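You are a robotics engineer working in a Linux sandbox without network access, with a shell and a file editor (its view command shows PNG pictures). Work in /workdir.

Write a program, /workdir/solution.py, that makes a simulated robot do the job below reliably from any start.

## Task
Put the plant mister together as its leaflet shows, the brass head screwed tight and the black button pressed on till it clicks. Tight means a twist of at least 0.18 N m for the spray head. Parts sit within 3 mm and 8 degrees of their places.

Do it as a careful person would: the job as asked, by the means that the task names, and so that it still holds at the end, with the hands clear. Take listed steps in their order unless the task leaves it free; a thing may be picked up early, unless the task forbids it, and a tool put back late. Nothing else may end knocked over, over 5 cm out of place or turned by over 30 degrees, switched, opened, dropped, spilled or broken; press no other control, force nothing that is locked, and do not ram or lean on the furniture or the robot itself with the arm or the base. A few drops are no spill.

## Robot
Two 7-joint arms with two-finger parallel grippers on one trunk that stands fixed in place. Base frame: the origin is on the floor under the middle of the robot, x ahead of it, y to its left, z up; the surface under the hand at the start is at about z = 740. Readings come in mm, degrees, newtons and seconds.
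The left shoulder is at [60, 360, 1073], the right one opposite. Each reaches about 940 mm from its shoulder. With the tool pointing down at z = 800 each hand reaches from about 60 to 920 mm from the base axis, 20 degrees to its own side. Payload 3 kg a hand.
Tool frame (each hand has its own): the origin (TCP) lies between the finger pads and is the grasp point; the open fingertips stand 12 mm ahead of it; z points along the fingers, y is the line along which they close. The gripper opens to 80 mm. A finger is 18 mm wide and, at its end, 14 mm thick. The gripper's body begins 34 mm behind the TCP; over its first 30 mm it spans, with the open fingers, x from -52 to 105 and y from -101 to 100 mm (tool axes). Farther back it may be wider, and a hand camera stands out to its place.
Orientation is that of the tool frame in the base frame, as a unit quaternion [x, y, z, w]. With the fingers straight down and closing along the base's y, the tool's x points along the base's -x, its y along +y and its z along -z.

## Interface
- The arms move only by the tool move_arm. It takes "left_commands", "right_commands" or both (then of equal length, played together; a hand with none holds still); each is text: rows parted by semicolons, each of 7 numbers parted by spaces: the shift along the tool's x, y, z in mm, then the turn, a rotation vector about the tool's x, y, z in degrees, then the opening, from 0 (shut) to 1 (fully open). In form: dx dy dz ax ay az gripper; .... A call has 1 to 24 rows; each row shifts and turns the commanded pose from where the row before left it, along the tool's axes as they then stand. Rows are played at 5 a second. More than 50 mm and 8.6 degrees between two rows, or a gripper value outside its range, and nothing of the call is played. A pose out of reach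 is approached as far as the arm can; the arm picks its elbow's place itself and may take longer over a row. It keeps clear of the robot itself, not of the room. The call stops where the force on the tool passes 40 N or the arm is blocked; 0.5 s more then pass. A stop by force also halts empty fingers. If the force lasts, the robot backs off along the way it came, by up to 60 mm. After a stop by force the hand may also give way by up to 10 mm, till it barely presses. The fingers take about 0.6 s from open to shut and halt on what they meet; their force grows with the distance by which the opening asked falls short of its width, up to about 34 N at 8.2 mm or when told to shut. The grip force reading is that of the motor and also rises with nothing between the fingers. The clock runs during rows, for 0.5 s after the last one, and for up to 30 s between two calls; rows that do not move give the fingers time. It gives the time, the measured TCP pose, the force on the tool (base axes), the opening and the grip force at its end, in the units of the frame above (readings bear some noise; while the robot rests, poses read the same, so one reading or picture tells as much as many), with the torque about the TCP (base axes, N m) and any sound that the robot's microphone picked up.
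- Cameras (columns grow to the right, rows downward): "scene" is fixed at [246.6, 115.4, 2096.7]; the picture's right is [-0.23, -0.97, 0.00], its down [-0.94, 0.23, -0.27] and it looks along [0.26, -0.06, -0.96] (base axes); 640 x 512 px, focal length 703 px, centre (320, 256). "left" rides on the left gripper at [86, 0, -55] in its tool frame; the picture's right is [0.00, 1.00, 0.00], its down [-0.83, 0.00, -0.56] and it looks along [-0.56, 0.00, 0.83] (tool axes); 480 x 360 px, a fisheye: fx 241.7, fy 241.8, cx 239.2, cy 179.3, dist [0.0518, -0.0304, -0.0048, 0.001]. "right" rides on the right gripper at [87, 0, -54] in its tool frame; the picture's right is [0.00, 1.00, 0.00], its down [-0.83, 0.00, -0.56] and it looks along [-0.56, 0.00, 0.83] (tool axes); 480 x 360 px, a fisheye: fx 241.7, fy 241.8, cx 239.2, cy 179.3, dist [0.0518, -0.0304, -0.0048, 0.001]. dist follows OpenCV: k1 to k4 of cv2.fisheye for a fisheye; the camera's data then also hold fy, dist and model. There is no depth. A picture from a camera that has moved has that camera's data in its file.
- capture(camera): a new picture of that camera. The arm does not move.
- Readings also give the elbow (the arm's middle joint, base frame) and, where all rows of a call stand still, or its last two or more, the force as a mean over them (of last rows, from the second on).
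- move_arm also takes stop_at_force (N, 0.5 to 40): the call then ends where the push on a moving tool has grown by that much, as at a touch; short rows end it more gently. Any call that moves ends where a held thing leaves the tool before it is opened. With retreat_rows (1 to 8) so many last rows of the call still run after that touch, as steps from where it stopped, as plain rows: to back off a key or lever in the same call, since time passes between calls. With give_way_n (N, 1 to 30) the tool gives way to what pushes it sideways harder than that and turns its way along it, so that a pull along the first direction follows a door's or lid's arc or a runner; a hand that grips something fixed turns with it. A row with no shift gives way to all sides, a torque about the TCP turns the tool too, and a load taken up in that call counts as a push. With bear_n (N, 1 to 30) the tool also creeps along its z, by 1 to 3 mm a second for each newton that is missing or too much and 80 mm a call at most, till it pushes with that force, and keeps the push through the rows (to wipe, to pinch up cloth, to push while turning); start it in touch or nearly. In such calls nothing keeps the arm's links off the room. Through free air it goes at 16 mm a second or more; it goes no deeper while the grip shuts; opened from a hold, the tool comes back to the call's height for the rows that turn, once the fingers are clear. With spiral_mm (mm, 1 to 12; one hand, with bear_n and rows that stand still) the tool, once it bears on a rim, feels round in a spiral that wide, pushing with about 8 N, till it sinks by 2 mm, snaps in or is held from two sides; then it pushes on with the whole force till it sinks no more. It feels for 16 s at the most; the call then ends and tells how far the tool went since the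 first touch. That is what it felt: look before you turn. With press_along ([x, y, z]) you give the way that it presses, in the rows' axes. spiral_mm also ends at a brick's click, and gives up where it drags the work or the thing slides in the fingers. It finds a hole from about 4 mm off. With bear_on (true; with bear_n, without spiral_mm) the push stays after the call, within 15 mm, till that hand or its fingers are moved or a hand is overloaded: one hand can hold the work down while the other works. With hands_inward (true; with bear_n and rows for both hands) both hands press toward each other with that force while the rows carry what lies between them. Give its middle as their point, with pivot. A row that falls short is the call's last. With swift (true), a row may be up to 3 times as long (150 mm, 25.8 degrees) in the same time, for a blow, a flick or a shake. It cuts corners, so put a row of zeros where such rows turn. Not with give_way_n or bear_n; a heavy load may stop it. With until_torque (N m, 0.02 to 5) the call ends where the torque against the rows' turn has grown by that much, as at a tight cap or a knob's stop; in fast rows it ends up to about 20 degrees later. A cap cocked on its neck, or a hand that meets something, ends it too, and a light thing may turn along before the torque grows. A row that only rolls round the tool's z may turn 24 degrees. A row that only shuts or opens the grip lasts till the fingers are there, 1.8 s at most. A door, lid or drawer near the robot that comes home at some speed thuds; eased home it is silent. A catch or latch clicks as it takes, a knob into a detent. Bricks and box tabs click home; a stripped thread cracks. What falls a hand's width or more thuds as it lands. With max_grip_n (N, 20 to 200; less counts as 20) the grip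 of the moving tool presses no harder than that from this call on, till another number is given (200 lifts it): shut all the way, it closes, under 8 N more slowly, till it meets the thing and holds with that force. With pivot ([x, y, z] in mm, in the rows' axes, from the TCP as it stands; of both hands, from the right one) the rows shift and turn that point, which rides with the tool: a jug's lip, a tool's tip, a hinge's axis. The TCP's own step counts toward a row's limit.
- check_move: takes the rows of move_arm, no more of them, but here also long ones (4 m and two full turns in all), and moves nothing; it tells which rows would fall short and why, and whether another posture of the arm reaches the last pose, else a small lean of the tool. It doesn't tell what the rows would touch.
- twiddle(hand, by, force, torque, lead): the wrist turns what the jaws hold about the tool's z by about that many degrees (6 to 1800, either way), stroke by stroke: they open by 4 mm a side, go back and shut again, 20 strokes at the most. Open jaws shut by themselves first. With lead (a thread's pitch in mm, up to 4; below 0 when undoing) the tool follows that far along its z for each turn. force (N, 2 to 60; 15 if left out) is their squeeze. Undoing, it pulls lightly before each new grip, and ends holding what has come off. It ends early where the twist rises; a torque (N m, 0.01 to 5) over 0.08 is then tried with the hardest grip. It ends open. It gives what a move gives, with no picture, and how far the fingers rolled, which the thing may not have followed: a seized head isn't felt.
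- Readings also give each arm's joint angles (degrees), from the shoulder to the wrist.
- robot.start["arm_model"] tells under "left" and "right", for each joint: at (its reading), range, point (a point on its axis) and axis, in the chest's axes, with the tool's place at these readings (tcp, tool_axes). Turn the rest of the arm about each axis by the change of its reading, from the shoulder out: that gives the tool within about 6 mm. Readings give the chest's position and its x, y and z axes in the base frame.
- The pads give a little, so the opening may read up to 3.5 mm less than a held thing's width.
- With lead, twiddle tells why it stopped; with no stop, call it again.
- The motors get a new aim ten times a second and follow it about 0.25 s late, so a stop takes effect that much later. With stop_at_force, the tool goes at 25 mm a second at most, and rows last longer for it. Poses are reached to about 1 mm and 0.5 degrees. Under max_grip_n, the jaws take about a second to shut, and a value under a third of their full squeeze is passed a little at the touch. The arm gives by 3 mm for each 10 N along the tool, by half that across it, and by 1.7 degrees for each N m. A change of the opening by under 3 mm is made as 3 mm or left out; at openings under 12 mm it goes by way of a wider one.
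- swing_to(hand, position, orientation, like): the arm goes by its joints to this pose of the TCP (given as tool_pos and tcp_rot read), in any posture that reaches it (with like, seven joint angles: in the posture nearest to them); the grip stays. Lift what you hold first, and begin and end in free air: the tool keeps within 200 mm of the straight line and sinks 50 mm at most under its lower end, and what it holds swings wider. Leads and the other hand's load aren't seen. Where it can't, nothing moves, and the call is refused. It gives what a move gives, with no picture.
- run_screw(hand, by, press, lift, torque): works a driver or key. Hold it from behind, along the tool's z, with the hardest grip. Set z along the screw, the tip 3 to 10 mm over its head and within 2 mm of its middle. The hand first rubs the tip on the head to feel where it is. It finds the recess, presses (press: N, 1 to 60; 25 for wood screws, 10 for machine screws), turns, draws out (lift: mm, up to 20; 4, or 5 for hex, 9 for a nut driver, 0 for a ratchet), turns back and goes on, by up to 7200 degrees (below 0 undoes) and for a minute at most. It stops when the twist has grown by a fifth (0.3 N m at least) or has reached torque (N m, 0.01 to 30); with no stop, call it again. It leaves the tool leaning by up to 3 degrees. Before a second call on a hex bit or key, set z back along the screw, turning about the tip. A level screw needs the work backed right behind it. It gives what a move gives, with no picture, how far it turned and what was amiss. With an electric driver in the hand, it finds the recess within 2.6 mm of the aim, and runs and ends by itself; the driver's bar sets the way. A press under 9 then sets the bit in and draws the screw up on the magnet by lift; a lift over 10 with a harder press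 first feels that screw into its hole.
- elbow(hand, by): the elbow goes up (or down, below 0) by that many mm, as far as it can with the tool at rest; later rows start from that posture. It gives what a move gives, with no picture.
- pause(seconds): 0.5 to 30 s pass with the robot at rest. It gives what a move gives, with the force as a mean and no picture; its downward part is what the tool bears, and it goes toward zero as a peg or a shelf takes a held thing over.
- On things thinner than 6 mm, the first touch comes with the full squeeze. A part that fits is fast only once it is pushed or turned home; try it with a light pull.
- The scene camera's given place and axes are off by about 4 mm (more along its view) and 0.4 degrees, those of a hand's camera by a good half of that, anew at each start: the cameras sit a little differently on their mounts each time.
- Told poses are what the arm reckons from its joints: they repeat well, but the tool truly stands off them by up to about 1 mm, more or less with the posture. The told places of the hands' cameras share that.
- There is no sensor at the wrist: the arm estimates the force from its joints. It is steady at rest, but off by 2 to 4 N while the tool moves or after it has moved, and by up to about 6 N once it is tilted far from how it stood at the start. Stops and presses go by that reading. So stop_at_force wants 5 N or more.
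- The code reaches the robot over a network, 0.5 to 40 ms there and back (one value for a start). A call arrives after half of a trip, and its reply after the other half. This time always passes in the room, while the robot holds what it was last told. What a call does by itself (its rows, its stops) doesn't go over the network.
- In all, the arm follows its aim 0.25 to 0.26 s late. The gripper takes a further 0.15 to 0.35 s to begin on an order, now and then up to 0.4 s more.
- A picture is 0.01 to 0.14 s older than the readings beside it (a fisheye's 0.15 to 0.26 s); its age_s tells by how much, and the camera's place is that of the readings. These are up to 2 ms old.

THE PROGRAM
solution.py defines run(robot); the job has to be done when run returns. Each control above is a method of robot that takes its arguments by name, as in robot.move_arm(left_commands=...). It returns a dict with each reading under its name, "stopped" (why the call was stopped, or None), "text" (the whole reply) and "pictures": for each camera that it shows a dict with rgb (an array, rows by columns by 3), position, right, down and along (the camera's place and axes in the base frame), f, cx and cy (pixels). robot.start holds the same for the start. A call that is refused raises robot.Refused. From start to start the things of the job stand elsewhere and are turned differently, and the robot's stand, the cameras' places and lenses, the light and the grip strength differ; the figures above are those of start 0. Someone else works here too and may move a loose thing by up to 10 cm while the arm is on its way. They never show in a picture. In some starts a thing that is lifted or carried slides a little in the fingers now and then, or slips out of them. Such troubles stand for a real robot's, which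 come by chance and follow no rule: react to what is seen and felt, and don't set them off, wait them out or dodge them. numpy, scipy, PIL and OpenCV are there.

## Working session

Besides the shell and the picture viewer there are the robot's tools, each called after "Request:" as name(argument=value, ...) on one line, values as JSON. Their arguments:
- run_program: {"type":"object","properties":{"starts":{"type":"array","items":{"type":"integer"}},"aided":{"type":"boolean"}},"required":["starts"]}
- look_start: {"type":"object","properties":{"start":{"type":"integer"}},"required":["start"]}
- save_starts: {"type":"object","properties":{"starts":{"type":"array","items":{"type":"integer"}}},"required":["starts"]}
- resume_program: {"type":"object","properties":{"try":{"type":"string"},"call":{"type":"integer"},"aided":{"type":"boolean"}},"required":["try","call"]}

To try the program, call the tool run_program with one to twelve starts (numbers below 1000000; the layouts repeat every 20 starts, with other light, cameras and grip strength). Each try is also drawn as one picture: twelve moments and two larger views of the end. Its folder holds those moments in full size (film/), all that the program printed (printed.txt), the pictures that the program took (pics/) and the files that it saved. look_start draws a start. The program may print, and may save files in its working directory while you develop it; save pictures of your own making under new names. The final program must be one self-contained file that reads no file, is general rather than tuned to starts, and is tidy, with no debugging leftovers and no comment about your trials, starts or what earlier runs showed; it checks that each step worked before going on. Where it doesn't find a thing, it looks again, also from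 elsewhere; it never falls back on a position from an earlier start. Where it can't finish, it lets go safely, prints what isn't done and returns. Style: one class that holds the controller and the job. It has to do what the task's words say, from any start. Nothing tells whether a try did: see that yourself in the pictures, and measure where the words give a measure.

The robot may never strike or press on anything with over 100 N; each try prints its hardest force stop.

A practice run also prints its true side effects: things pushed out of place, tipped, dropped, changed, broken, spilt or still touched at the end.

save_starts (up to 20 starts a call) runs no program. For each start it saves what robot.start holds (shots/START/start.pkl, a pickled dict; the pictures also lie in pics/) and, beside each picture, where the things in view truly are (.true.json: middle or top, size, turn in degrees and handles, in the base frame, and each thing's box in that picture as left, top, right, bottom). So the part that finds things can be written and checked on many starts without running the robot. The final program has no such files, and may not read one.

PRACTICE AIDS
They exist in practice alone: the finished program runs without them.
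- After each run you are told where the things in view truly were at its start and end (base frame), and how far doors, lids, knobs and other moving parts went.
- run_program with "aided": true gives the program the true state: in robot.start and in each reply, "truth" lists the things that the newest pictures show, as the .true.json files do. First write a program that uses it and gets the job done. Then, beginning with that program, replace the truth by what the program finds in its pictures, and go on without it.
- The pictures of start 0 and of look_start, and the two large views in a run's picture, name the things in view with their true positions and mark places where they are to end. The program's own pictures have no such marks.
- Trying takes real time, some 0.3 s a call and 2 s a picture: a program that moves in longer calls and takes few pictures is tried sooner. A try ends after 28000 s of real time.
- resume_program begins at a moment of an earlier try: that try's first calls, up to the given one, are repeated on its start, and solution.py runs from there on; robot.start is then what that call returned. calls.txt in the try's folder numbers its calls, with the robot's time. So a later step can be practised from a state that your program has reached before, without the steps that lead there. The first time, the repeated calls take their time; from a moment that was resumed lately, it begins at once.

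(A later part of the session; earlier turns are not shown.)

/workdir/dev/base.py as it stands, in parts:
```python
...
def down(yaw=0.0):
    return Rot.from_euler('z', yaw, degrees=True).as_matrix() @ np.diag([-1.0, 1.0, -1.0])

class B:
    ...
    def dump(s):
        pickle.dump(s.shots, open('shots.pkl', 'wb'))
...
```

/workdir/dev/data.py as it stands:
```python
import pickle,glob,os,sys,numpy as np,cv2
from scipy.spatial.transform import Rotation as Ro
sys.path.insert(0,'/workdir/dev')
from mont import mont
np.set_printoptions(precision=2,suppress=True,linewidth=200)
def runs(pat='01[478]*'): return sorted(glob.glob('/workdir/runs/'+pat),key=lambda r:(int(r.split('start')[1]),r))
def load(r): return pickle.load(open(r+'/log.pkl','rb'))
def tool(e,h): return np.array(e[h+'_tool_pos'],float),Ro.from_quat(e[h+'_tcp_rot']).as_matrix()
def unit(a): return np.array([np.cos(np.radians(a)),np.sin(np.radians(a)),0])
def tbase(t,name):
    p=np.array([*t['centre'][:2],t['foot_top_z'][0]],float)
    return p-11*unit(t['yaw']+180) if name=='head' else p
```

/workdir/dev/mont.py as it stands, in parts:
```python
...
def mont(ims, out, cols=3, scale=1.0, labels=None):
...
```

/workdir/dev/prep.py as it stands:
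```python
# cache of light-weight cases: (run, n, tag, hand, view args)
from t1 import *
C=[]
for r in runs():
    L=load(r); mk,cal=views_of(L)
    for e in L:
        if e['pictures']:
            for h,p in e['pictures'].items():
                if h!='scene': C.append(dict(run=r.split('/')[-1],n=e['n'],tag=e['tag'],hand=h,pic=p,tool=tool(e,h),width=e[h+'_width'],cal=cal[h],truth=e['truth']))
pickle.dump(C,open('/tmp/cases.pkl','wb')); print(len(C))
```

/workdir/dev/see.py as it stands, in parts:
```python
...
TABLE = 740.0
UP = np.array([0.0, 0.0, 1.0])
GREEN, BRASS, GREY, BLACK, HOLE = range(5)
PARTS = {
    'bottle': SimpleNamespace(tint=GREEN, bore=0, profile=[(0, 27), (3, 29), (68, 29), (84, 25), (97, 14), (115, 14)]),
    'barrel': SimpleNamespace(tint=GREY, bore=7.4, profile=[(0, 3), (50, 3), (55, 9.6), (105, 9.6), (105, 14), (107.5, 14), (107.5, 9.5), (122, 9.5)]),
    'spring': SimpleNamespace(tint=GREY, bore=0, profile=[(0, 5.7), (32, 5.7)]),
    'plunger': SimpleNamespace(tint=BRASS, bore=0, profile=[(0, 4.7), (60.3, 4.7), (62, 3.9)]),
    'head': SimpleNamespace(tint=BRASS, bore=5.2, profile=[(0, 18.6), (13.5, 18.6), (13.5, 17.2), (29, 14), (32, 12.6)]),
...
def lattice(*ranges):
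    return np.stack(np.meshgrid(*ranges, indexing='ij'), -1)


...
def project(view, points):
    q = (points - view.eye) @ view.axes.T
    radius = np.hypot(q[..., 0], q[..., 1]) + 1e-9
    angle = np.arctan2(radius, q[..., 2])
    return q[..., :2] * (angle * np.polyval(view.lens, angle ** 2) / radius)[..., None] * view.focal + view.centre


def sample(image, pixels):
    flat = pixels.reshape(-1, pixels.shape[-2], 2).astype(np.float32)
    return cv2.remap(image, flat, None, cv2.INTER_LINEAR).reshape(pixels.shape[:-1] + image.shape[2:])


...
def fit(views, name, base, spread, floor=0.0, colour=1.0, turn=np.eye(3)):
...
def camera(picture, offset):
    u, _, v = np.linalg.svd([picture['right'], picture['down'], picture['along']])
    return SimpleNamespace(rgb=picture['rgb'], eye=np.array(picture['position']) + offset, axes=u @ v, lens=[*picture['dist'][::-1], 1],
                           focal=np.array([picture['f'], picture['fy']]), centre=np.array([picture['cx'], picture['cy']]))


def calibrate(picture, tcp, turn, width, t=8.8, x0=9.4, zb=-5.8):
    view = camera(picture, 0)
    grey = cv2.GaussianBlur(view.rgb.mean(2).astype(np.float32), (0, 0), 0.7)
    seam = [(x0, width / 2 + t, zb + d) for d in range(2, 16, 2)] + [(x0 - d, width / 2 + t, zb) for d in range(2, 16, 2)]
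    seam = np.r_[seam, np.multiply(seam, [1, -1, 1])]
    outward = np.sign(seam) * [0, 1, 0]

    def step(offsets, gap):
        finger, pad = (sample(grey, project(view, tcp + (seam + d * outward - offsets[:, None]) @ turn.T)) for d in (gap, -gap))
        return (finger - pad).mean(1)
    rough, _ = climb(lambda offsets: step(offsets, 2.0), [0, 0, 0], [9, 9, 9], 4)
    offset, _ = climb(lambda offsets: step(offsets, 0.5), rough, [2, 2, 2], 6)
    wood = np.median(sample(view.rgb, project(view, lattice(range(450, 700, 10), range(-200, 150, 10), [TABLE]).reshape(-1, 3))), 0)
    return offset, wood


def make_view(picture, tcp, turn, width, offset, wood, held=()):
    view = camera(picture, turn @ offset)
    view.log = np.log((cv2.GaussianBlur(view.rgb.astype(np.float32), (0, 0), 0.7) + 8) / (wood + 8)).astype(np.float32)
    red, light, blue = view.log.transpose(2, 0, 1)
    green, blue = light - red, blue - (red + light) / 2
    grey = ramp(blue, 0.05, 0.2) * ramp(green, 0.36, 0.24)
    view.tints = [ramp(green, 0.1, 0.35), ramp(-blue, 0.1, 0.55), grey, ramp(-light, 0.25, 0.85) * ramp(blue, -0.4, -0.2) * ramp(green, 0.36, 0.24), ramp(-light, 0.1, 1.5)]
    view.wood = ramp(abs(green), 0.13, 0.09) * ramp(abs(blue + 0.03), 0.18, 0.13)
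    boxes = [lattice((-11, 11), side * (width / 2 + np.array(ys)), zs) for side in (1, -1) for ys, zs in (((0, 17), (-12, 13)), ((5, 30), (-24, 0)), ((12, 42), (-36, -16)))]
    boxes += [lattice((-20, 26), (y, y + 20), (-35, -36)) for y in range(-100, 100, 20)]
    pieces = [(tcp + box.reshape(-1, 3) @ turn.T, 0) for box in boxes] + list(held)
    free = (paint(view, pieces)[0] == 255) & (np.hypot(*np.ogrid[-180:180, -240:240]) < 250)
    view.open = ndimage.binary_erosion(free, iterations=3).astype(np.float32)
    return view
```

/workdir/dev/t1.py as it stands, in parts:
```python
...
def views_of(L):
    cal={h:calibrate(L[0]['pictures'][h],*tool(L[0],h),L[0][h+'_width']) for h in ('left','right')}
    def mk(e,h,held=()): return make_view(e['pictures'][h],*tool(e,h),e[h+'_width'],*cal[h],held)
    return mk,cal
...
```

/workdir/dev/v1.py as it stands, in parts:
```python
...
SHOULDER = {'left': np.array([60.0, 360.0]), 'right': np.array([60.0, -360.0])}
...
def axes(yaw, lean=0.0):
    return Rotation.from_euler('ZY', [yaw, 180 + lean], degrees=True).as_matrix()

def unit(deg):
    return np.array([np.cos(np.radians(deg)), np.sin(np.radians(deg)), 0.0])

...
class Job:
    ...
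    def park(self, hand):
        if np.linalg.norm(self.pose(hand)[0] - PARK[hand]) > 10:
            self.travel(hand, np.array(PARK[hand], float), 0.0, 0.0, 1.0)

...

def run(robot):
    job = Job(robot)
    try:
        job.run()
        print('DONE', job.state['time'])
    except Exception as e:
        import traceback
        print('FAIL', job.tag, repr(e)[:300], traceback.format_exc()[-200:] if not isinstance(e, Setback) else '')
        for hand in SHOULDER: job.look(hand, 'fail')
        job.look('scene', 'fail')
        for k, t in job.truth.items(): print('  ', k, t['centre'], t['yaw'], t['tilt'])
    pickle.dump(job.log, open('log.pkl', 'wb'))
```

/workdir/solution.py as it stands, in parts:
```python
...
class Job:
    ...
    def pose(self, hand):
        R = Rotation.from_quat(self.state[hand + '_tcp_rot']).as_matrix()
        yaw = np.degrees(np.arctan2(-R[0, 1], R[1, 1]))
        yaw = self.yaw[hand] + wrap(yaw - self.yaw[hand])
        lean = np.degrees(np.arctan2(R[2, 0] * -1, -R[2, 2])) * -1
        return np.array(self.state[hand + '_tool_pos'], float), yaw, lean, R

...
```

View /tmp/a.png

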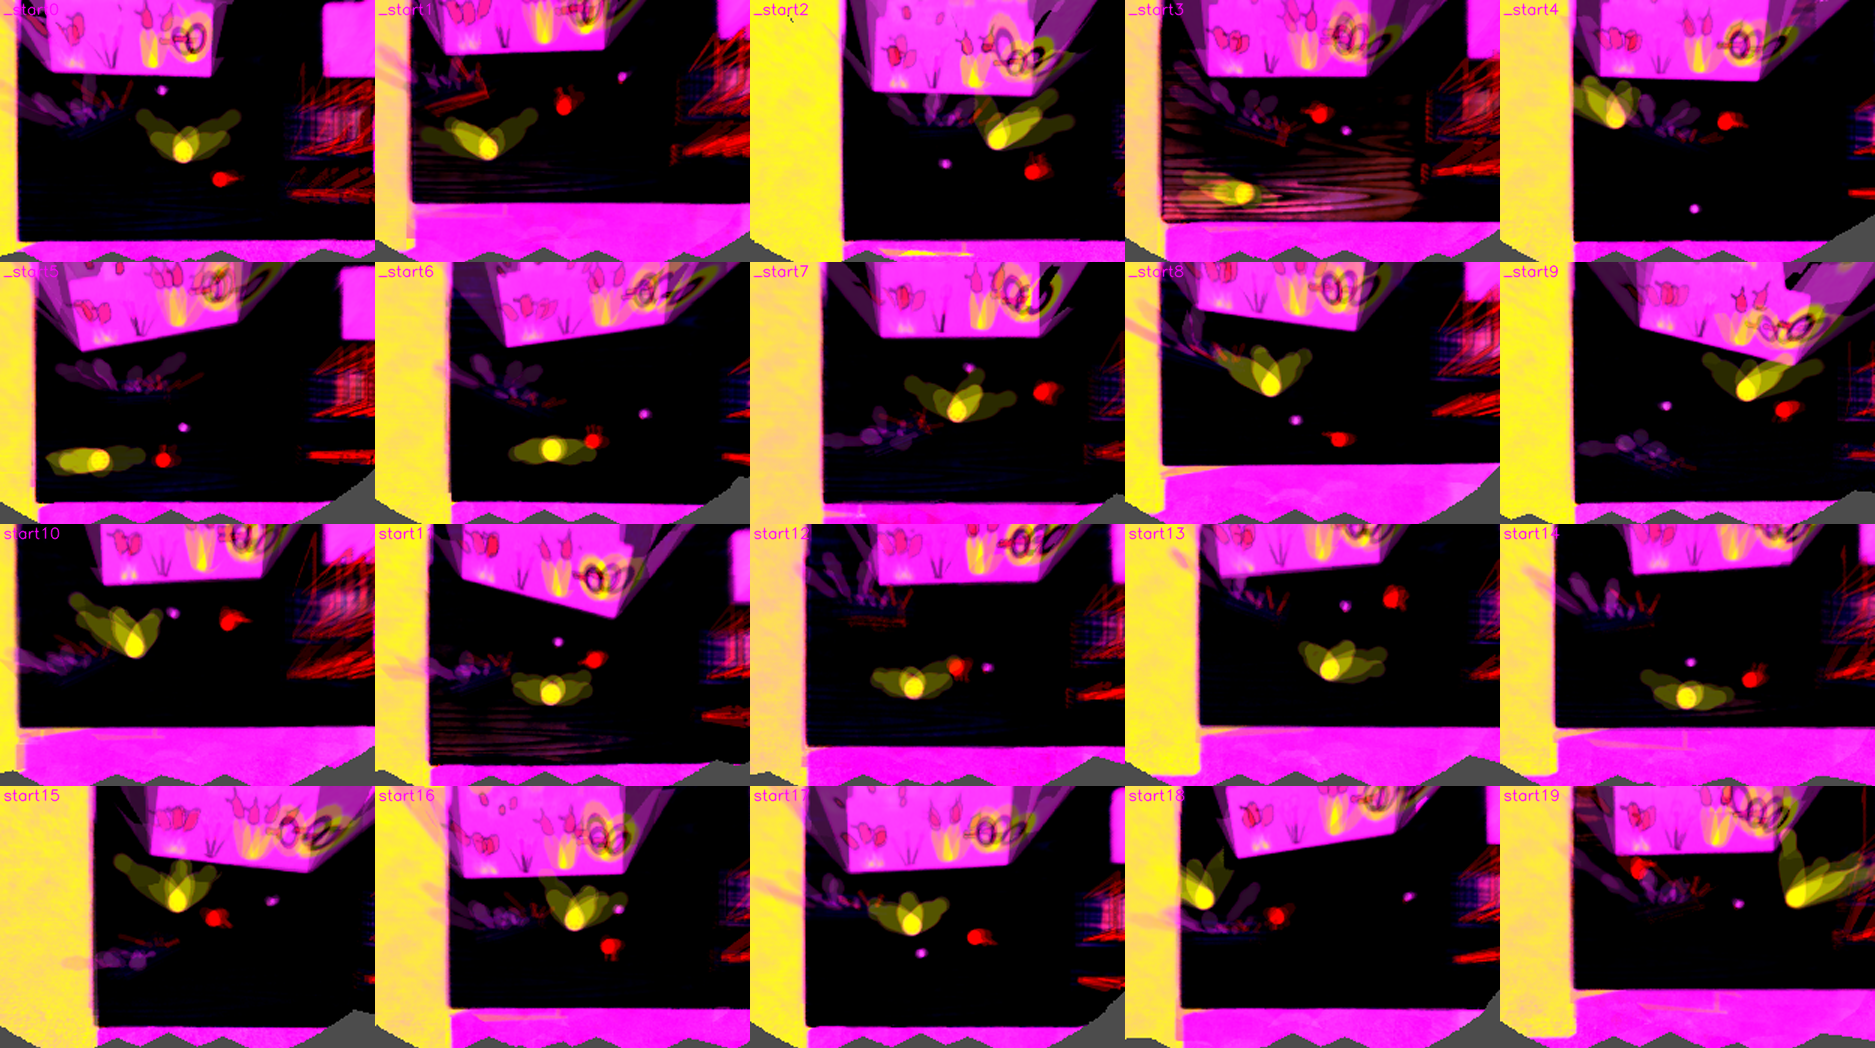

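```bash
cd /workdir/dev && cat > t9.py <<'E'
from t1 import *
ims=[]
for r,ns in (('017_start3',(0,5,12)),('018_start11',(0,))):
    L=load('/workdir/runs/'+r); mk,cal=views_of(L); print(cal)
    for n in ns:
        for h in L[n]['pictures']:
            if h=='scene': continue
            v=mk(L[n],h); ims+=[v.rgb,(np.stack([v.tints[BRASS],v.tints[GREEN],v.tints[GREY]],-1)*255).astype(np.uint8)]
            print(h,[v.rgb[y,240] for y in (110,120,130,140,180)])
mont(ims,'/tmp/a.png',cols=4)
E
python t9.py
```

```text
{'left': (array([-3.03, -3.01,  1.12]), array([250., 206., 155.])), 'right': (array([-0.56,  1.23,  0.1 ]), array([251., 206., 152.]))}
right [array([248, 203, 150], dtype=uint8), array([255, 209, 155], dtype=uint8), array([255, 219, 166], dtype=uint8), array([255, 223, 168], dtype=uint8), array([214, 167, 117], dtype=uint8)]
left [array([255, 217, 166], dtype=uint8), array([244, 199, 149], dtype=uint8), array([253, 213, 162], dtype=uint8), array([254, 216, 166], dtype=uint8), array([247, 205, 151], dtype=uint8)]
left [array([249, 205, 156], dtype=uint8), array([251, 211, 162], dtype=uint8), array([242, 195, 145], dtype=uint8), array([220, 176, 128], dtype=uint8), array([229, 188, 143], dtype=uint8)]
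{'left': (array([-0.83, -0.44, -2.87]), array([191., 158., 110.])), 'right': (array([-0.39, -4.35, -1.48]), array([230., 197., 141.]))}
right [array([238, 208, 152], dtype=uint8), array([219, 184, 127], dtype=uint8), array([235, 202, 144], dtype=uint8), array([238, 206, 148], dtype=uint8), array([242, 212, 157], dtype=uint8)]
left [array([133, 100,  65], dtype=uint8), array([205, 177, 135], dtype=uint8), array([160, 139, 105], dtype=uint8), array([181, 173, 149], dtype=uint8), array([191, 156, 107], dtype=uint8)]
```

View /tmp/a.png

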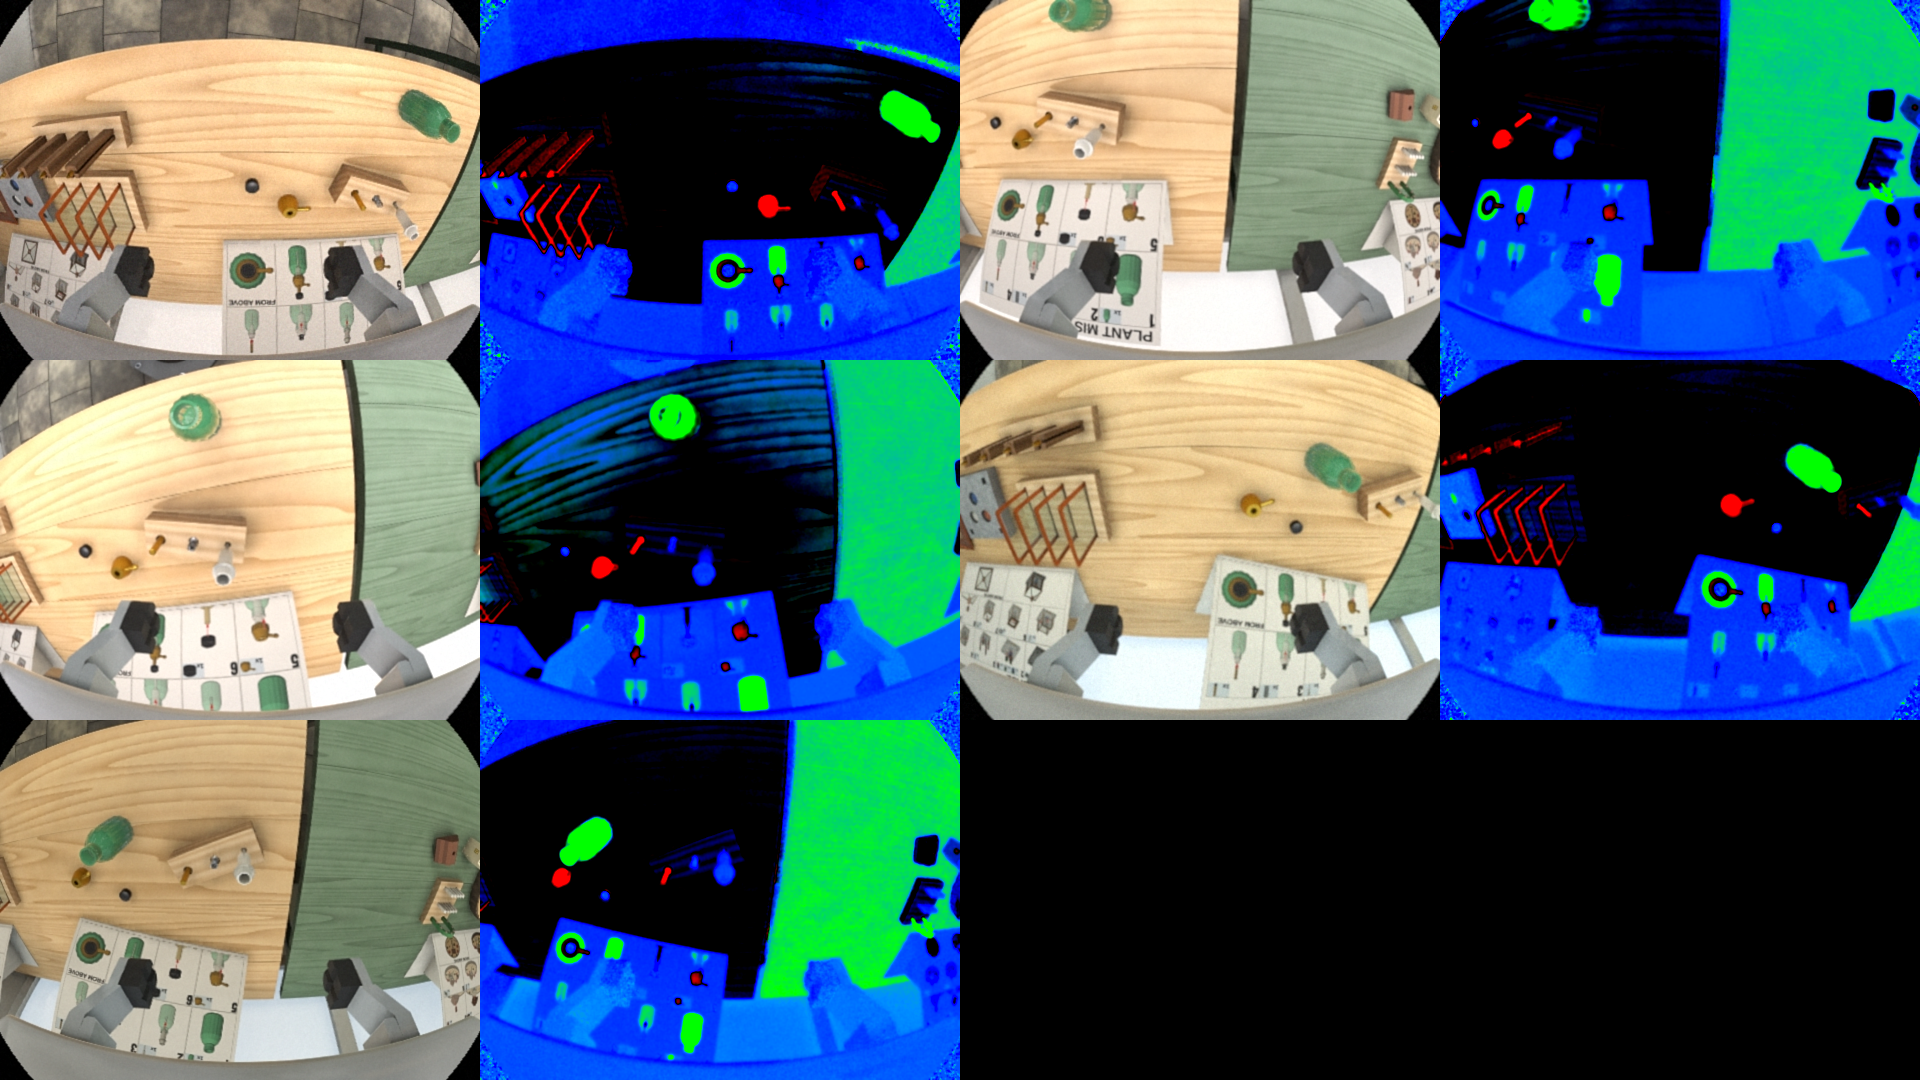

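```bash
cd /workdir/dev && python - <<'E'
s=open('see.py').read()
s=s.replace("""    wood = np.median(sample(view.rgb, project(view, lattice(range(450, 700, 10), range(-200, 150, 10), [TABLE]).reshape(-1, 3))), 0)
    return offset, wood""","""    wood = sample(view.rgb, project(view, lattice(range(480, 720, 10), range(-200, 150, 10), [TABLE]).reshape(-1, 3)))
    return offset, np.median(wood[wood[:, 0] <= max(250, np.percentile(wood[:, 0], 20))], 0)""")
s=s.replace("""    red, light, blue = view.log.transpose(2, 0, 1)
""","""    red, light, blue = view.log.transpose(2, 0, 1)
    red = np.where(view.rgb[..., 0] > 250, np.maximum(red, light), red)
""")
s+='''

CELL = 4
GRID = lattice(np.arange(300.0, 1000, CELL), np.arange(-520.0, 480, CELL), [TABLE])[:, :, 0]


def vote(views, layer, points):
    """Mean of a picture layer at these points, over the views that show them."""
    found = seen = 0
    for view in views:
        pixels = project(view, points)
        visible = sample(view.open, pixels)
        found, seen = found + visible * layer(view, pixels), seen + visible
    return found / np.maximum(seen, min(2, len(views)))


def peaks(views, name, height, floor, allowed):
    part = PARTS[name]
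    heights, radii = np.array(part.profile).T
    evidence = 0
    for z in np.linspace(max(floor - TABLE - height, 0), heights[-1], 5)[1:]:
        axis = GRID + (height + z) * UP

        def stands_out(view, pixels):
            across = np.cross(axis - view.eye, UP)
            across *= (np.interp(z, heights, radii) + 7) / (np.linalg.norm(across, axis=-1, keepdims=True) + 1e-6)
            tint = view.tints[part.tint]
            return sample(tint, pixels) - np.maximum(sample(tint, project(view, axis + across)), sample(tint, project(view, axis - across)))
        evidence += vote(views, stands_out, axis) / 4
    evidence = ndimage.gaussian_filter(evidence, 0.6) * allowed
    tops = (evidence == ndimage.maximum_filter(evidence, 9)) & (evidence > 0.1)
    return GRID[tops][np.argsort(-evidence[tops])[:4]] + height * UP, np.sort(evidence[tops])[::-1][:4]
'''
open('see.py','w').write(s)
E
python prep.py; cat > t10.py <<'E'
from t1 import *
import time
for r in runs():
    L=load(r); mk,cal=views_of(L); t0=time.time()
    V=[mk(e,h) for e in L if e['pictures'] and e['tag'] in('survey',) for h in e['pictures'] if h!='scene']
    wood=vote(V,lambda v,p:sample(v.wood,p),GRID)
    allowed=ndimage.uniform_filter(wood,31)>0.35
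    s=r[-7:]
    for name,hgt,fl in (('bottle',0,0),('head',0,0),('button',0,0),('plunger',22,785),('barrel',6,785),('spring',32,785)):
        P,ev=peaks(V,name,hgt,fl,allowed); b=tbase(L[0]['truth'][name],name)
        F=[fit(V,name,p,[10,10,0],fl) for p in P]
        good=[i for i,f in enumerate(F) if np.linalg.norm(f[0]-b)<10]; bad=[i for i in range(len(F)) if i not in good]
        s+=f" |{name[:2]} "+(f"{np.linalg.norm(F[good[0]][0]-b):.0f} {ev[good[0]]*100:.0f}/{F[good[0]][1]*100:.0f}" if good else 'MISS')+(f" x{ev[bad[0]]*100:.0f}/{max(F[i][1] for i in bad)*100:.0f}" if bad else '')
    print(s,round(time.time()-t0,1))
E
python t10.py
```

```text
736
_start0 |bo 0 97/76 x54/16 |he 1 92/93 x67/25 |bu 0 73/98 x58/42 |pl 1 82/97 x50/81 |ba 2 81/55 x55/26 |sp 1 70/76 x53/44 6.5
_start1 |bo 2 93/75 x57/22 |he 2 92/93 x56/17 |bu 2 72/97 x49/39 |pl 2 81/97 x62/87 |ba 8 38/31 x49/28 |sp 3 77/87 x82/51 6.5
_start2 |bo 3 96/77 x51/23 |he 3 87/84 x30/13 |bu 1 68/89 x59/48 |pl 0 83/96 x62/69 |ba 3 74/50 x40/18 |sp 1 65/70 x78/64 6.5
_start3 |bo 1 90/69 x52/18 |he 1 86/87 x69/13 |bu 1 61/96 x77/61 |pl 2 80/96 x59/51 |ba 2 81/56 x44/24 |sp 2 76/80 x88/47 6.2
_start4 |bo 3 87/74 x57/15 |he 1 81/86 x57/19 |bu 1 70/91 x61/61 |pl 1 76/95 x47/53 |ba 1 77/59 x46/19 |sp 2 78/79 x80/48 5.8
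_start5 |bo 3 90/74 x56/24 |he 2 75/92 x65/24 |bu 2 67/91 x63/56 |pl 1 73/96 x63/78 |ba 3 80/61 x52/28 |sp 0 63/69 x89/59 6.1
_start6 |bo 1 87/77 x57/15 |he 1 76/86 x43/14 |bu 2 69/91 x63/60 |pl 2 77/89 x38/42 |ba 4 74/58 x36/21 |sp 1 76/78 x56/63 6.0
_start7 |bo 2 96/64 x54/15 |he 2 76/79 x73/25 |bu 3 68/94 x62/47 |pl 2 70/88 x70/86 |ba 3 66/52 x25/16 |sp 2 62/73 x72/60 5.8
_start8 |bo 1 98/83 x61/13 |he 1 91/90 x34/15 |bu 1 72/96 x52/44 |pl 1 81/98 x58/80 |ba 4 62/45 x43/21 |sp 2 77/81 x54/44 6.2
_start9 |bo 4 96/89 x54/20 |he 2 91/87 x78/31 |bu 1 66/95 x69/61 |pl 1 78/89 x70/88 |ba 2 66/67 x29/14 |sp 1 66/68 x85/73 5.7
start10 |bo 1 99/80 x61/16 |he 2 73/84 x40/16 |bu 1 69/93 x43/26 |pl 2 83/92 x68/83 |ba 2 71/57 x44/23 |sp 2 77/80 x89/58 6.4
start11 |bo 2 85/72 x55/15 |he 3 87/83 x60/21 |bu 2 66/92 x59/48 |pl 2 74/89 x46/58 |ba 2 56/48 x43/20 |sp 2 69/71 x59/43 6.2
start12 |bo 1 85/70 x59/13 |he 3 84/87 x54/19 |bu 3 65/91 x62/51 |pl 5 81/97 x56/81 |ba 3 81/64 x37/25 |sp 6 66/81 x50/51 5.5
start13 |bo 3 95/75 x52/15 |he 3 85/81 x51/17 |bu 4 66/94 x59/42 |pl 4 68/82 x62/74 |ba 2 24/31 x50/27 |sp 3 68/77 x77/60 6.6
start14 |bo 0 87/72 x58/13 |he 0 91/86 x52/14 |bu 1 61/95 x61/47 |pl 2 81/99 x54/74 |ba 1 81/53 x34/18 |sp 2 70/77 x58/41 6.5
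start15 |bo 2 92/70 x54/15 |he 1 74/70 x28/13 |bu 2 72/86 x56/49 |pl 1 45/58 x60/72 |ba 1 56/35 x37/24 |sp 3 52/51 x82/68 6.0
start16 |bo 2 97/71 x52/14 |he 1 75/79 x44/15 |bu 1 60/83 x70/39 |pl 0 79/89 x42/43 |ba 2 70/54 x48/24 |sp 2 70/71 x79/56 6.2
start17 |bo 1 98/77 x54/11 |he 0 84/87 x42/13 |bu 1 72/89 x61/56 |pl 2 68/91 x40/53 |ba 1 61/43 x45/25 |sp 3 68/67 x70/47 6.4
start18 |bo 0 54/70 x56/12 |he 2 91/90 x43/16 |bu 3 72/96 x56/53 |pl 2 79/97 x53/69 |ba 1 60/52 x42/24 |sp 4 75/78 x85/53 6.0
start19 |bo 2 97/82 x55/15 |he 0 68/78 x48/13 |bu 2 60/91 x63/48 |pl 2 86/98 x48/60 |ba 2 81/52 x34/25 |sp 2 59/77 x51/59 6.9
```

```bash
cd /workdir && python - <<'E'
s=open('/workdir/dev/v1.py').read()
s=s[:s.index('def run(robot):')]
s+='''
def run(robot):
    job = Job(robot)
    for hand in SHOULDER: job.park(hand)
    first = True
    for D, h0 in ((440, 0), (480, -10), (520, -30), (560, -10), (620, -40), (680, -20), (740, -45), (740, -25)):
        line = f'D{D} h{h0}: '
        for dh in (-50, -40, -30, -20):
            h = h0 + dh
            b = np.array([*SHOULDER['left'], 813]) + D * unit(h0)
            stage = np.array([*SHOULDER['left'], 1090]) + max(D - 30, 580) * unit(h0)
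            R = axes(h, -62)
            try:
                rep = robot.swing_to(hand='left', position=[float(v) for v in stage], orientation=[float(v) for v in Rotation.from_matrix(R).as_quat()], like=[10, 10, 20, 135, 140, 30, -165])
            except robot.Refused as e:
                line += f' [{dh} refused {str(e)[:60]}]'
                continue
            pts = [stage, b - 60 * unit(h) + [0, 0, 140], b - 55 * unit(h), b - 7 * unit(h)]
            rows = '; '.join(' '.join(f'{v:.2f}' for v in [*(R.T @ (q - p)), 0, 0, 0, 1]) for p, q in zip(pts, pts[1:]))
            c = robot.check_move(left_commands=rows)
            if first: print(c.keys(), c['text']); first = False
            line += f" [{dh} j5 {rep['left_joint angles'][4]:.0f} j6 {rep['left_joint angles'][5]:.0f} {c['text'][:110]}]"
            try:
                robot.swing_to(hand='left', position=[380., 480., 1050.], orientation=[0., 1., 0., 0.], like=[-10, -35, 0, 155, 0, 60, -10])
            except robot.Refused as e:
                line += ' BACK refused'
        print(line)
'''
open('/workdir/solution.py','w').write(s)
E
```

```text
(no output)
```

Request:
run_program(starts=[5], aided=true)

```text
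start 5: the program ran to its end; ended at 210 s after 98 calls; force stops 0; side effects: none; picture: runs/020_start5/film.png
truly, at the start (base frame, mm): mister bottle middle [473.0, 183.0, 797.0], turned -9.0 degrees; pump barrel middle [639.0, 121.0, 807.0], turned -86.0 degrees; pump spring middle [641.0, 72.0, 788.0], turned -86.0 degrees; pump plunger middle [645.0, 22.0, 793.0], turned -86.0 degrees; spray head middle [484.0, 13.0, 756.0], turned 171.0 degrees; thumb button middle [558.0, -37.0, 748.0], turned 146.0 degrees; pump parts holder middle [641.0, 72.0, 761.0], turned -86.0 degrees; corner post middle [487.0, -360.0, 819.0], turned 0.0 degrees; clear pane middle [637.0, -369.0, 803.0], turned 0.0 degrees; corner post middle [487.0, -410.0, 819.0], turned -90.0 degrees; clear pane middle [637.0, -413.0, 803.0], turned 0.0 degrees; mister leaflet middle [892.0, 45.0, 873.0], turned -79.0 degrees; corner post middle [487.0, -460.0, 819.0], turned -90.0 degrees; clear pane middle [637.0, -457.0, 803.0], turned 0.0 degrees
truly, at the end (base frame, mm): mister bottle middle [473.0, 183.0, 797.0], turned -9.0 degrees; pump barrel middle [639.0, 121.0, 807.0], turned -86.0 degrees; pump spring middle [641.0, 72.0, 788.0], turned -86.0 degrees; pump plunger middle [645.0, 22.0, 793.0], turned -86.0 degrees; spray head middle [484.0, 13.0, 756.0], turned 171.0 degrees; thumb button middle [558.0, -37.0, 748.0], turned 146.0 degrees; corner post middle [487.0, -460.0, 819.0], turned -90.0 degrees; corner post middle [487.0, -510.0, 819.0], turned -180.0 degrees; corner post middle [487.0, -410.0, 819.0], turned -90.0 degrees; corner post middle [487.0, -360.0, 819.0], turned 0.0 degrees; post holder middle [487.0, -435.0, 753.0], turned -90.0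 degrees; clear pane middle [637.0, -501.0, 803.0], turned 0.0 degrees; clear pane middle [637.0, -457.0, 803.0], turned 0.0 degrees; clear pane middle [637.0, -413.0, 803.0], turned 0.0 degrees; clear pane middle [637.0, -369.0, 803.0], turned 0.0 degrees; pane holder middle [637.0, -435.0, 753.0], turned -90.0 degrees
dict_keys(['stopped', 'text', 'every row is in reach', 'truth', 'pictures']) every row is in reach
D440 h0:  [-50 j5 83 j6 52 every row is in reach] [-40 j5 92 j6 42 every row is in reach] [-30 j5 101 j6 28 every row is in reach] [-20 j5 115 j6 17 every row is in reach]
D480 h-10:  [-50 j5 83 j6 52 every row is in reach] [-40 j5 92 j6 43 every row is in reach] [-30 j5 100 j6 26 every row is in reach] [-20 j5 116 j6 18 every row is in reach]
D520 h-30:  [-50 j5 84 j6 52 every row is in reach] [-40 j5 92 j6 41 every row is in reach] [-30 j5 101 j6 27 every row is in reach] [-20 j5 115 j6 18 every row is in reach]
D560 h-10:  [-50 j5 83 j6 52 every row is in reach] [-40 j5 92 j6 42 every row is in reach] [-30 j5 100 j6 26 every row is in reach] [-20 j5 115 j6 18 every row is in reach]
D620 h-40:  [-50 j5 82 j6 50 every row is in reach] [-40 j5 92 j6 42 every row is in reach] [-30 j5 100 j6 27 every row is in reach] [-20 j5 115 j6 18 every row is in reach]
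D680 h-20:  [-50 j5 84 j6 52 every row is in reach] [-40 j5 88 j6 39 every row is in reach] [-30 j5 98 j6 27 every row is in reach] [-20 j5 110 j6 10 every row is in reach]
D740 h-45:  [-50 j5 86 j6 56 every row is in reach] [-40 j5 88 j6 41 every row is in reach] [-30 j5 92 j6 25 every row is in reach] [-20 j5 99 j6 4 every row is in reach]
D740 h-25:  [-50 j5 87 j6 57 every row is in reach] [-40 j5 86 j6 40 every row is in reach] [-30 j5 91 j6 24 every row is in reach] [-20 j5 100 j6 6 every row is in reach]
```

```bash
cd /workdir/dev && cat > main.py <<'E'
"""Puts the plant mister together: barrel, spring and plunger go into the bottle, then the head and the button on it.

The parts are solids of revolution. They are found by fitting their outlines to the hand cameras' pictures.
Lengths are in mm and angles in degrees. A hand's orientation is a yaw about the vertical and a lean about the line
along which it closes; with both at zero it points down, its camera toward the robot.
"""
from types import SimpleNamespace

import cv2
import numpy as np
from scipy import ndimage
from scipy.spatial import cKDTree
from scipy.spatial.transform import Rotation

TABLE = 740.0
UP = np.array([0.0, 0.0, 1.0])
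GREEN, BRASS, GREY, BLACK, HOLE = range(5)
NOTHING = 255

# profile: (height, radius) from the part's base up. grip, width: where and how wide the fingers hold it.
# rest, release, seat: the height of its base over the table as it is laid out, as it is let go and when it is home.
PARTS = {
    'bottle': SimpleNamespace(tint=GREEN, bore=0, grip=108, width=28, rest=0, release=0, seat=0,
                              profile=[(0, 27), (3, 29), (68, 29), (84, 25), (97, 14), (115, 14)]),
    'barrel': SimpleNamespace(tint=GREY, bore=7.4, grip=123, width=18.5, rest=6, release=10, seat=10,
                              profile=[(0, 3), (50, 3), (55, 9.6), (105, 9.6), (105, 14), (107.5, 14), (107.5, 9.5),
                                       (122, 9.5)]),
    'spring': SimpleNamespace(tint=GREY, bore=0, grip=32, width=11, rest=32, release=113, seat=78,
                              profile=[(0, 5.7), (32, 5.7)]),
    'plunger': SimpleNamespace(tint=BRASS, bore=0, grip=60, width=9, rest=22, release=110.5, seat=110,
                               profile=[(0, 4.7), (60.3, 4.7), (62, 3.9)]),
    'head': SimpleNamespace(tint=BRASS, bore=5.2, grip=20, width=36.5, rest=0, release=120, seat=112,
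                            profile=[(0, 18.6), (13.5, 18.6), (13.5, 17.2), (29, 14), (32, 12.6)]),
    'button': SimpleNamespace(tint=BLACK, bore=0, grip=13.5, width=24, rest=0, release=162, seat=164,
                              profile=[(0, 12), (12.5, 12.4), (14, 8), (15, 0)]),
}
RACKED = ('barrel', 'spring', 'plunger')
RACK_PITCH, RACK_SIZE = 50, (150, 60, 42)
NOZZLE_HEIGHT, NOZZLE_REACH = 23, 40.5
HEAD_DOWN, THREAD_TURN = 105, 1120
CROWN_GRIP = 139.5
TIGHT = 0.6

SHOULDER = {'left': np.array([60.0, 360.0, TABLE]), 'right': np.array([60.0, -360.0, TABLE])}
PARK = {'left': np.array([380.0, 480.0, 1050.0]), 'right': np.array([380.0, -480.0, 1050.0])}
REACH, TRAVEL = 745, 1010
HOLD_LEAN, HOLD_HEIGHT = -62, 73
HOLD_POSTURE = [10, 10, 20, 135, 140, 30, -165]
PARK_POSTURE = [-10, -35, 0, 155, 0, 60, -10]
# Boxes as ranges of the tool's x, y and z; a finger's y counts outward from its pad.
FINGER = [((-9, 9), (0, 14), (-12, 12)), ((-12, 12), (0, 28), (-35, -12))]
BODY = [((-22, 22), (-101, 101), (-110, -35)), ((-52, -30), (-15, 15), (-80, -45)), ((75, 110), (-15, 15), (-85, -47)),
        ((22, 75), (-15, 15), (-100, -70)), ((-45, 45), (-45, 45), (-200, -110))]


def lattice(*ranges):
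    return np.stack(np.meshgrid(*ranges, indexing='ij'), -1)


CELL = 4
GRID = lattice(np.arange(300.0, 1000, CELL), np.arange(-520.0, 480, CELL), [TABLE])[:, :, 0]


def unit(angle):
    angle = np.radians(angle)
    return np.stack([np.cos(angle), np.sin(angle), 0 * angle], -1)


def bearing(vector):
    return np.degrees(np.arctan2(vector[1], vector[0]))


def apart(a, b):
    """Level distance."""
    return np.linalg.norm((a - b)[..., :2], axis=-1)


def raised(point, height):
    """The point of the same vertical at this height over the table."""
    return np.array([point[0], point[1], TABLE + height])


def wrap(angle, period=360):
    return (angle + period / 2) % period - period / 2


def ramp(value, low, high):
    return np.clip((value - low) / (high - low), 0, 1)


def tool_axes(yaw, lean=0.0):
    return Rotation.from_euler('ZY', [yaw, 180 + lean], degrees=True).as_matrix()


def hand_points(tcp, yaw, lean, width):
    """Points that fill the hand at this pose."""
    def fill(boxes):
        return np.vstack([lattice(*[np.linspace(a, b, (b - a) // 14 + 2) for a, b in box]).reshape(-1, 3)
                          for box in boxes])
    finger = fill(FINGER) + [0, width / 2, 0]
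    return tcp + np.vstack([finger, finger * [1, -1, 1], fill(BODY)]) @ tool_axes(yaw, lean).T


def climb(score, start, spread, rounds):
    """Maximises a batch score by a random search that narrows round by round."""
    rng = np.random.default_rng(0)
    best, spread = np.array(start, float), np.array(spread, float)
    for count in [800] + [150] * rounds:
        trials = best + rng.uniform(-1, 1, (count, len(best))) * spread
        trials[0] = best
        best, spread = trials[score(trials).argmax()], spread / 2
    return best


def fisheye(picture, offset=0.0):
    u, _, v = np.linalg.svd([picture['right'], picture['down'], picture['along']])
    return SimpleNamespace(rgb=picture['rgb'], eye=np.array(picture['position']) + offset, axes=u @ v,
                           lens=[*picture['dist'][::-1], 1], focal=np.array([picture['f'], picture['fy']]),
                           centre=np.array([picture['cx'], picture['cy']]))


def project(view, points):
    local = (points - view.eye) @ view.axes.T
    radius = np.hypot(local[..., 0], local[..., 1]) + 1e-9
    angle = np.arctan2(radius, local[..., 2])
    return local[..., :2] * (angle * np.polyval(view.lens, angle ** 2) / radius)[..., None] * view.focal + view.centre


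def sample(image, pixels):
    rows = pixels.reshape(-1, pixels.shape[-2], 2).astype(np.float32)
    return cv2.remap(image, rows, None, cv2.INTER_LINEAR).reshape(pixels.shape[:-1] + image.shape[2:])


def calibrate(picture, tcp, axes, width):
    """A camera's offset from its told place, by the seams between pads and fingers, and its colour of the table."""
    view = fisheye(picture)
    grey = cv2.GaussianBlur(view.rgb.mean(2).astype(np.float32), (0, 0), 0.7)
    corner = np.array([10.0, width / 2 + 8.8, -5.8])
    seam = corner + [step for d in range(2, 16, 2) for step in ((0, 0, d), (-d, 0, 0))]
    seam = np.vstack([seam, seam * [1, -1, 1]])
    outward = np.sign(seam) * [0, 1, 0]

    def step(offsets, gap):
        finger, pad = (sample(grey, project(view, tcp + (seam + d * outward - offsets[:, None]) @ axes.T))
                       for d in (gap, -gap))
        return (finger - pad).mean(1)
    rough = climb(lambda offsets: step(offsets, 2.0), [0, 0, 0], [9, 9, 9], 4)
    offset = climb(lambda offsets: step(offsets, 0.5), rough, [2, 2, 2], 6)
    wood = sample(view.rgb, project(view, GRID[45:105:2, 80:170:2].reshape(-1, 3)))
    unclipped = wood[:, 0] <= max(250, np.percentile(wood[:, 0], 20))
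    return SimpleNamespace(offset=offset, wood=np.median(wood[unclipped], 0))


def make_view(picture, camera, tcp, axes, width, held):
    """A picture with its layers: how much each pixel has of each tint, of bare wood, and whether the hand hides it."""
    view = fisheye(picture, axes @ camera.offset)
    smooth = cv2.GaussianBlur(view.rgb.astype(np.float32), (0, 0), 0.7)
    view.colour = np.log((smooth + 8) / (camera.wood + 8)).astype(np.float32)
    red, light, blue = view.colour.transpose(2, 0, 1)
    red = np.where(view.rgb[..., 0] > 250, np.maximum(red, light), red)
    green, blue = light - red, blue - (red + light) / 2
    plain = ramp(green, 0.36, 0.24)
    view.tints = {GREEN: ramp(green, 0.1, 0.35), BRASS: ramp(blue, -0.1, -0.55), GREY: plain * ramp(blue, 0.05, 0.2),
                  BLACK: plain * ramp(blue, -0.4, -0.2) * ramp(light, -0.25, -0.85), HOLE: ramp(light, -0.1, -1.5)}
    view.wood = ramp(abs(green), 0.13, 0.09) * ramp(abs(blue + 0.03), 0.18, 0.13)
    boxes = [lattice((-11, 11), side * (width / 2 + np.array(ys)), zs) for side in (1, -1)
             for ys, zs in (((0, 17), (-12, 13)), ((5, 30), (-24, 0)), ((12, 42), (-36, -16)))]
    boxes += [lattice((-20, 26), (y, y + 20), (-36, -35)) for y in range(-100, 100, 20)]
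    hand = [(tcp + box.reshape(-1, 3) @ axes.T, GREY) for box in boxes]
    rows, columns = np.indices(light.shape)
    lit = np.hypot(columns - view.centre[0], rows - view.centre[1]) < 1.03 * view.focal[0]
    view.open = ndimage.binary_erosion(lit & (paint(view, hand + held)[0] == NOTHING), iterations=3).astype(np.float32)
    return view


def slices(name, base, bore=True):
    """A part as thin convex pieces, each with its tint."""
    part = PARTS[name]
    circle = unit(np.arange(0, 360, 12))
    steps = np.array(part.profile, float)
    pieces = []
    for low, high in zip(steps, steps[1:]):
        levels = np.linspace(low, high, int(high[0] - low[0]) // 4 + 2)
        rings = [base + height * UP + radius * circle for height, radius in levels]
        pieces += [(np.vstack(pair), part.tint) for pair in zip(rings, rings[1:])]
    if part.bore and bore:
        pieces.append((base + (steps[-1, 0] + 0.1) * UP + part.bore * circle, HOLE))
    return pieces


def paint(view, pieces, scale=1):
    """Draws the pieces' tints from far to near; also gives each piece's hull."""
    canvas = np.full(np.array(view.rgb.shape[:2]) * scale, NOTHING, np.uint8)
    hulls = []
    for points, tint in sorted(pieces, key=lambda piece: -np.linalg.norm(piece[0].mean(0) - view.eye)):
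        pixels = project(view, points)
        order = cv2.convexHull(pixels.astype(np.float32), returnPoints=False)[:, 0]
        cv2.fillConvexPoly(canvas, np.round(pixels[order] * scale * 16).astype(np.int32), tint, shift=4)
        hulls.append((points[order], pixels[order], tint))
    return canvas, hulls


def outline(view, pieces, floor):
    """The visible edges above a height over the table, weighted so that all their directions count alike."""
    canvas, hulls = paint(view, pieces, 4)
    points = np.vstack([(corners + np.roll(corners, -1, 0)) / 2 for corners, _, _ in hulls])
    sides = np.vstack([np.roll(pixels, -1, 0) - pixels for _, pixels, _ in hulls])
    tints = np.concatenate([[tint] * len(pixels) for _, pixels, tint in hulls])
    lengths = np.linalg.norm(sides, axis=1) + 1e-9
    normals = sides[:, ::-1] * [1, -1] / lengths[:, None]
    inner, outer = (sample(canvas, 4 * (project(view, points) + d * normals)) for d in (-0.6, 0.6))
    keep = (inner == tints) & (outer != tints) & (outer != HOLE) & (points[:, 2] > TABLE + floor - 1)
    sectors = (tints * 8 + np.round(np.arctan2(*normals.T) * 4 / np.pi).astype(int) % 8)[keep]
    weights = lengths[keep] / (np.bincount(sectors, lengths[keep])[sectors] + 4)
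    return SimpleNamespace(view=view, points=points[keep], normals=normals[keep], tints=tints[keep], weights=weights)


def contrast(edges, shifts, gaps, sharp=False):
    """For each shift of the outlines, how well the pictures show each edge's tint on its inner side alone."""
    found = seen = 0
    for edge in edges:
        pixels = project(edge.view, edge.points + shifts[:, None])
        steps = np.zeros(pixels.shape[:2])
        for gap in gaps:
            inner, outer = pixels - gap * edge.normals, pixels + gap * edge.normals
            for tint in set(edge.tints):
                layer, own = edge.view.tints[tint], edge.tints == tint
                steps[:, own] += sample(layer, inner[:, own]) - sample(layer, outer[:, own])
            if sharp:
                change = sample(edge.view.colour, inner) - sample(edge.view.colour, outer)
                steps += np.minimum(np.linalg.norm(change, axis=-1), 1)
        weights = edge.weights * sample(edge.view.open, pixels)
        found, seen = found + (steps * weights).sum(1) / len(gaps), seen + weights.sum(1)
    return found / np.maximum(seen, sum(edge.weights.sum() for edge in edges) / 2)


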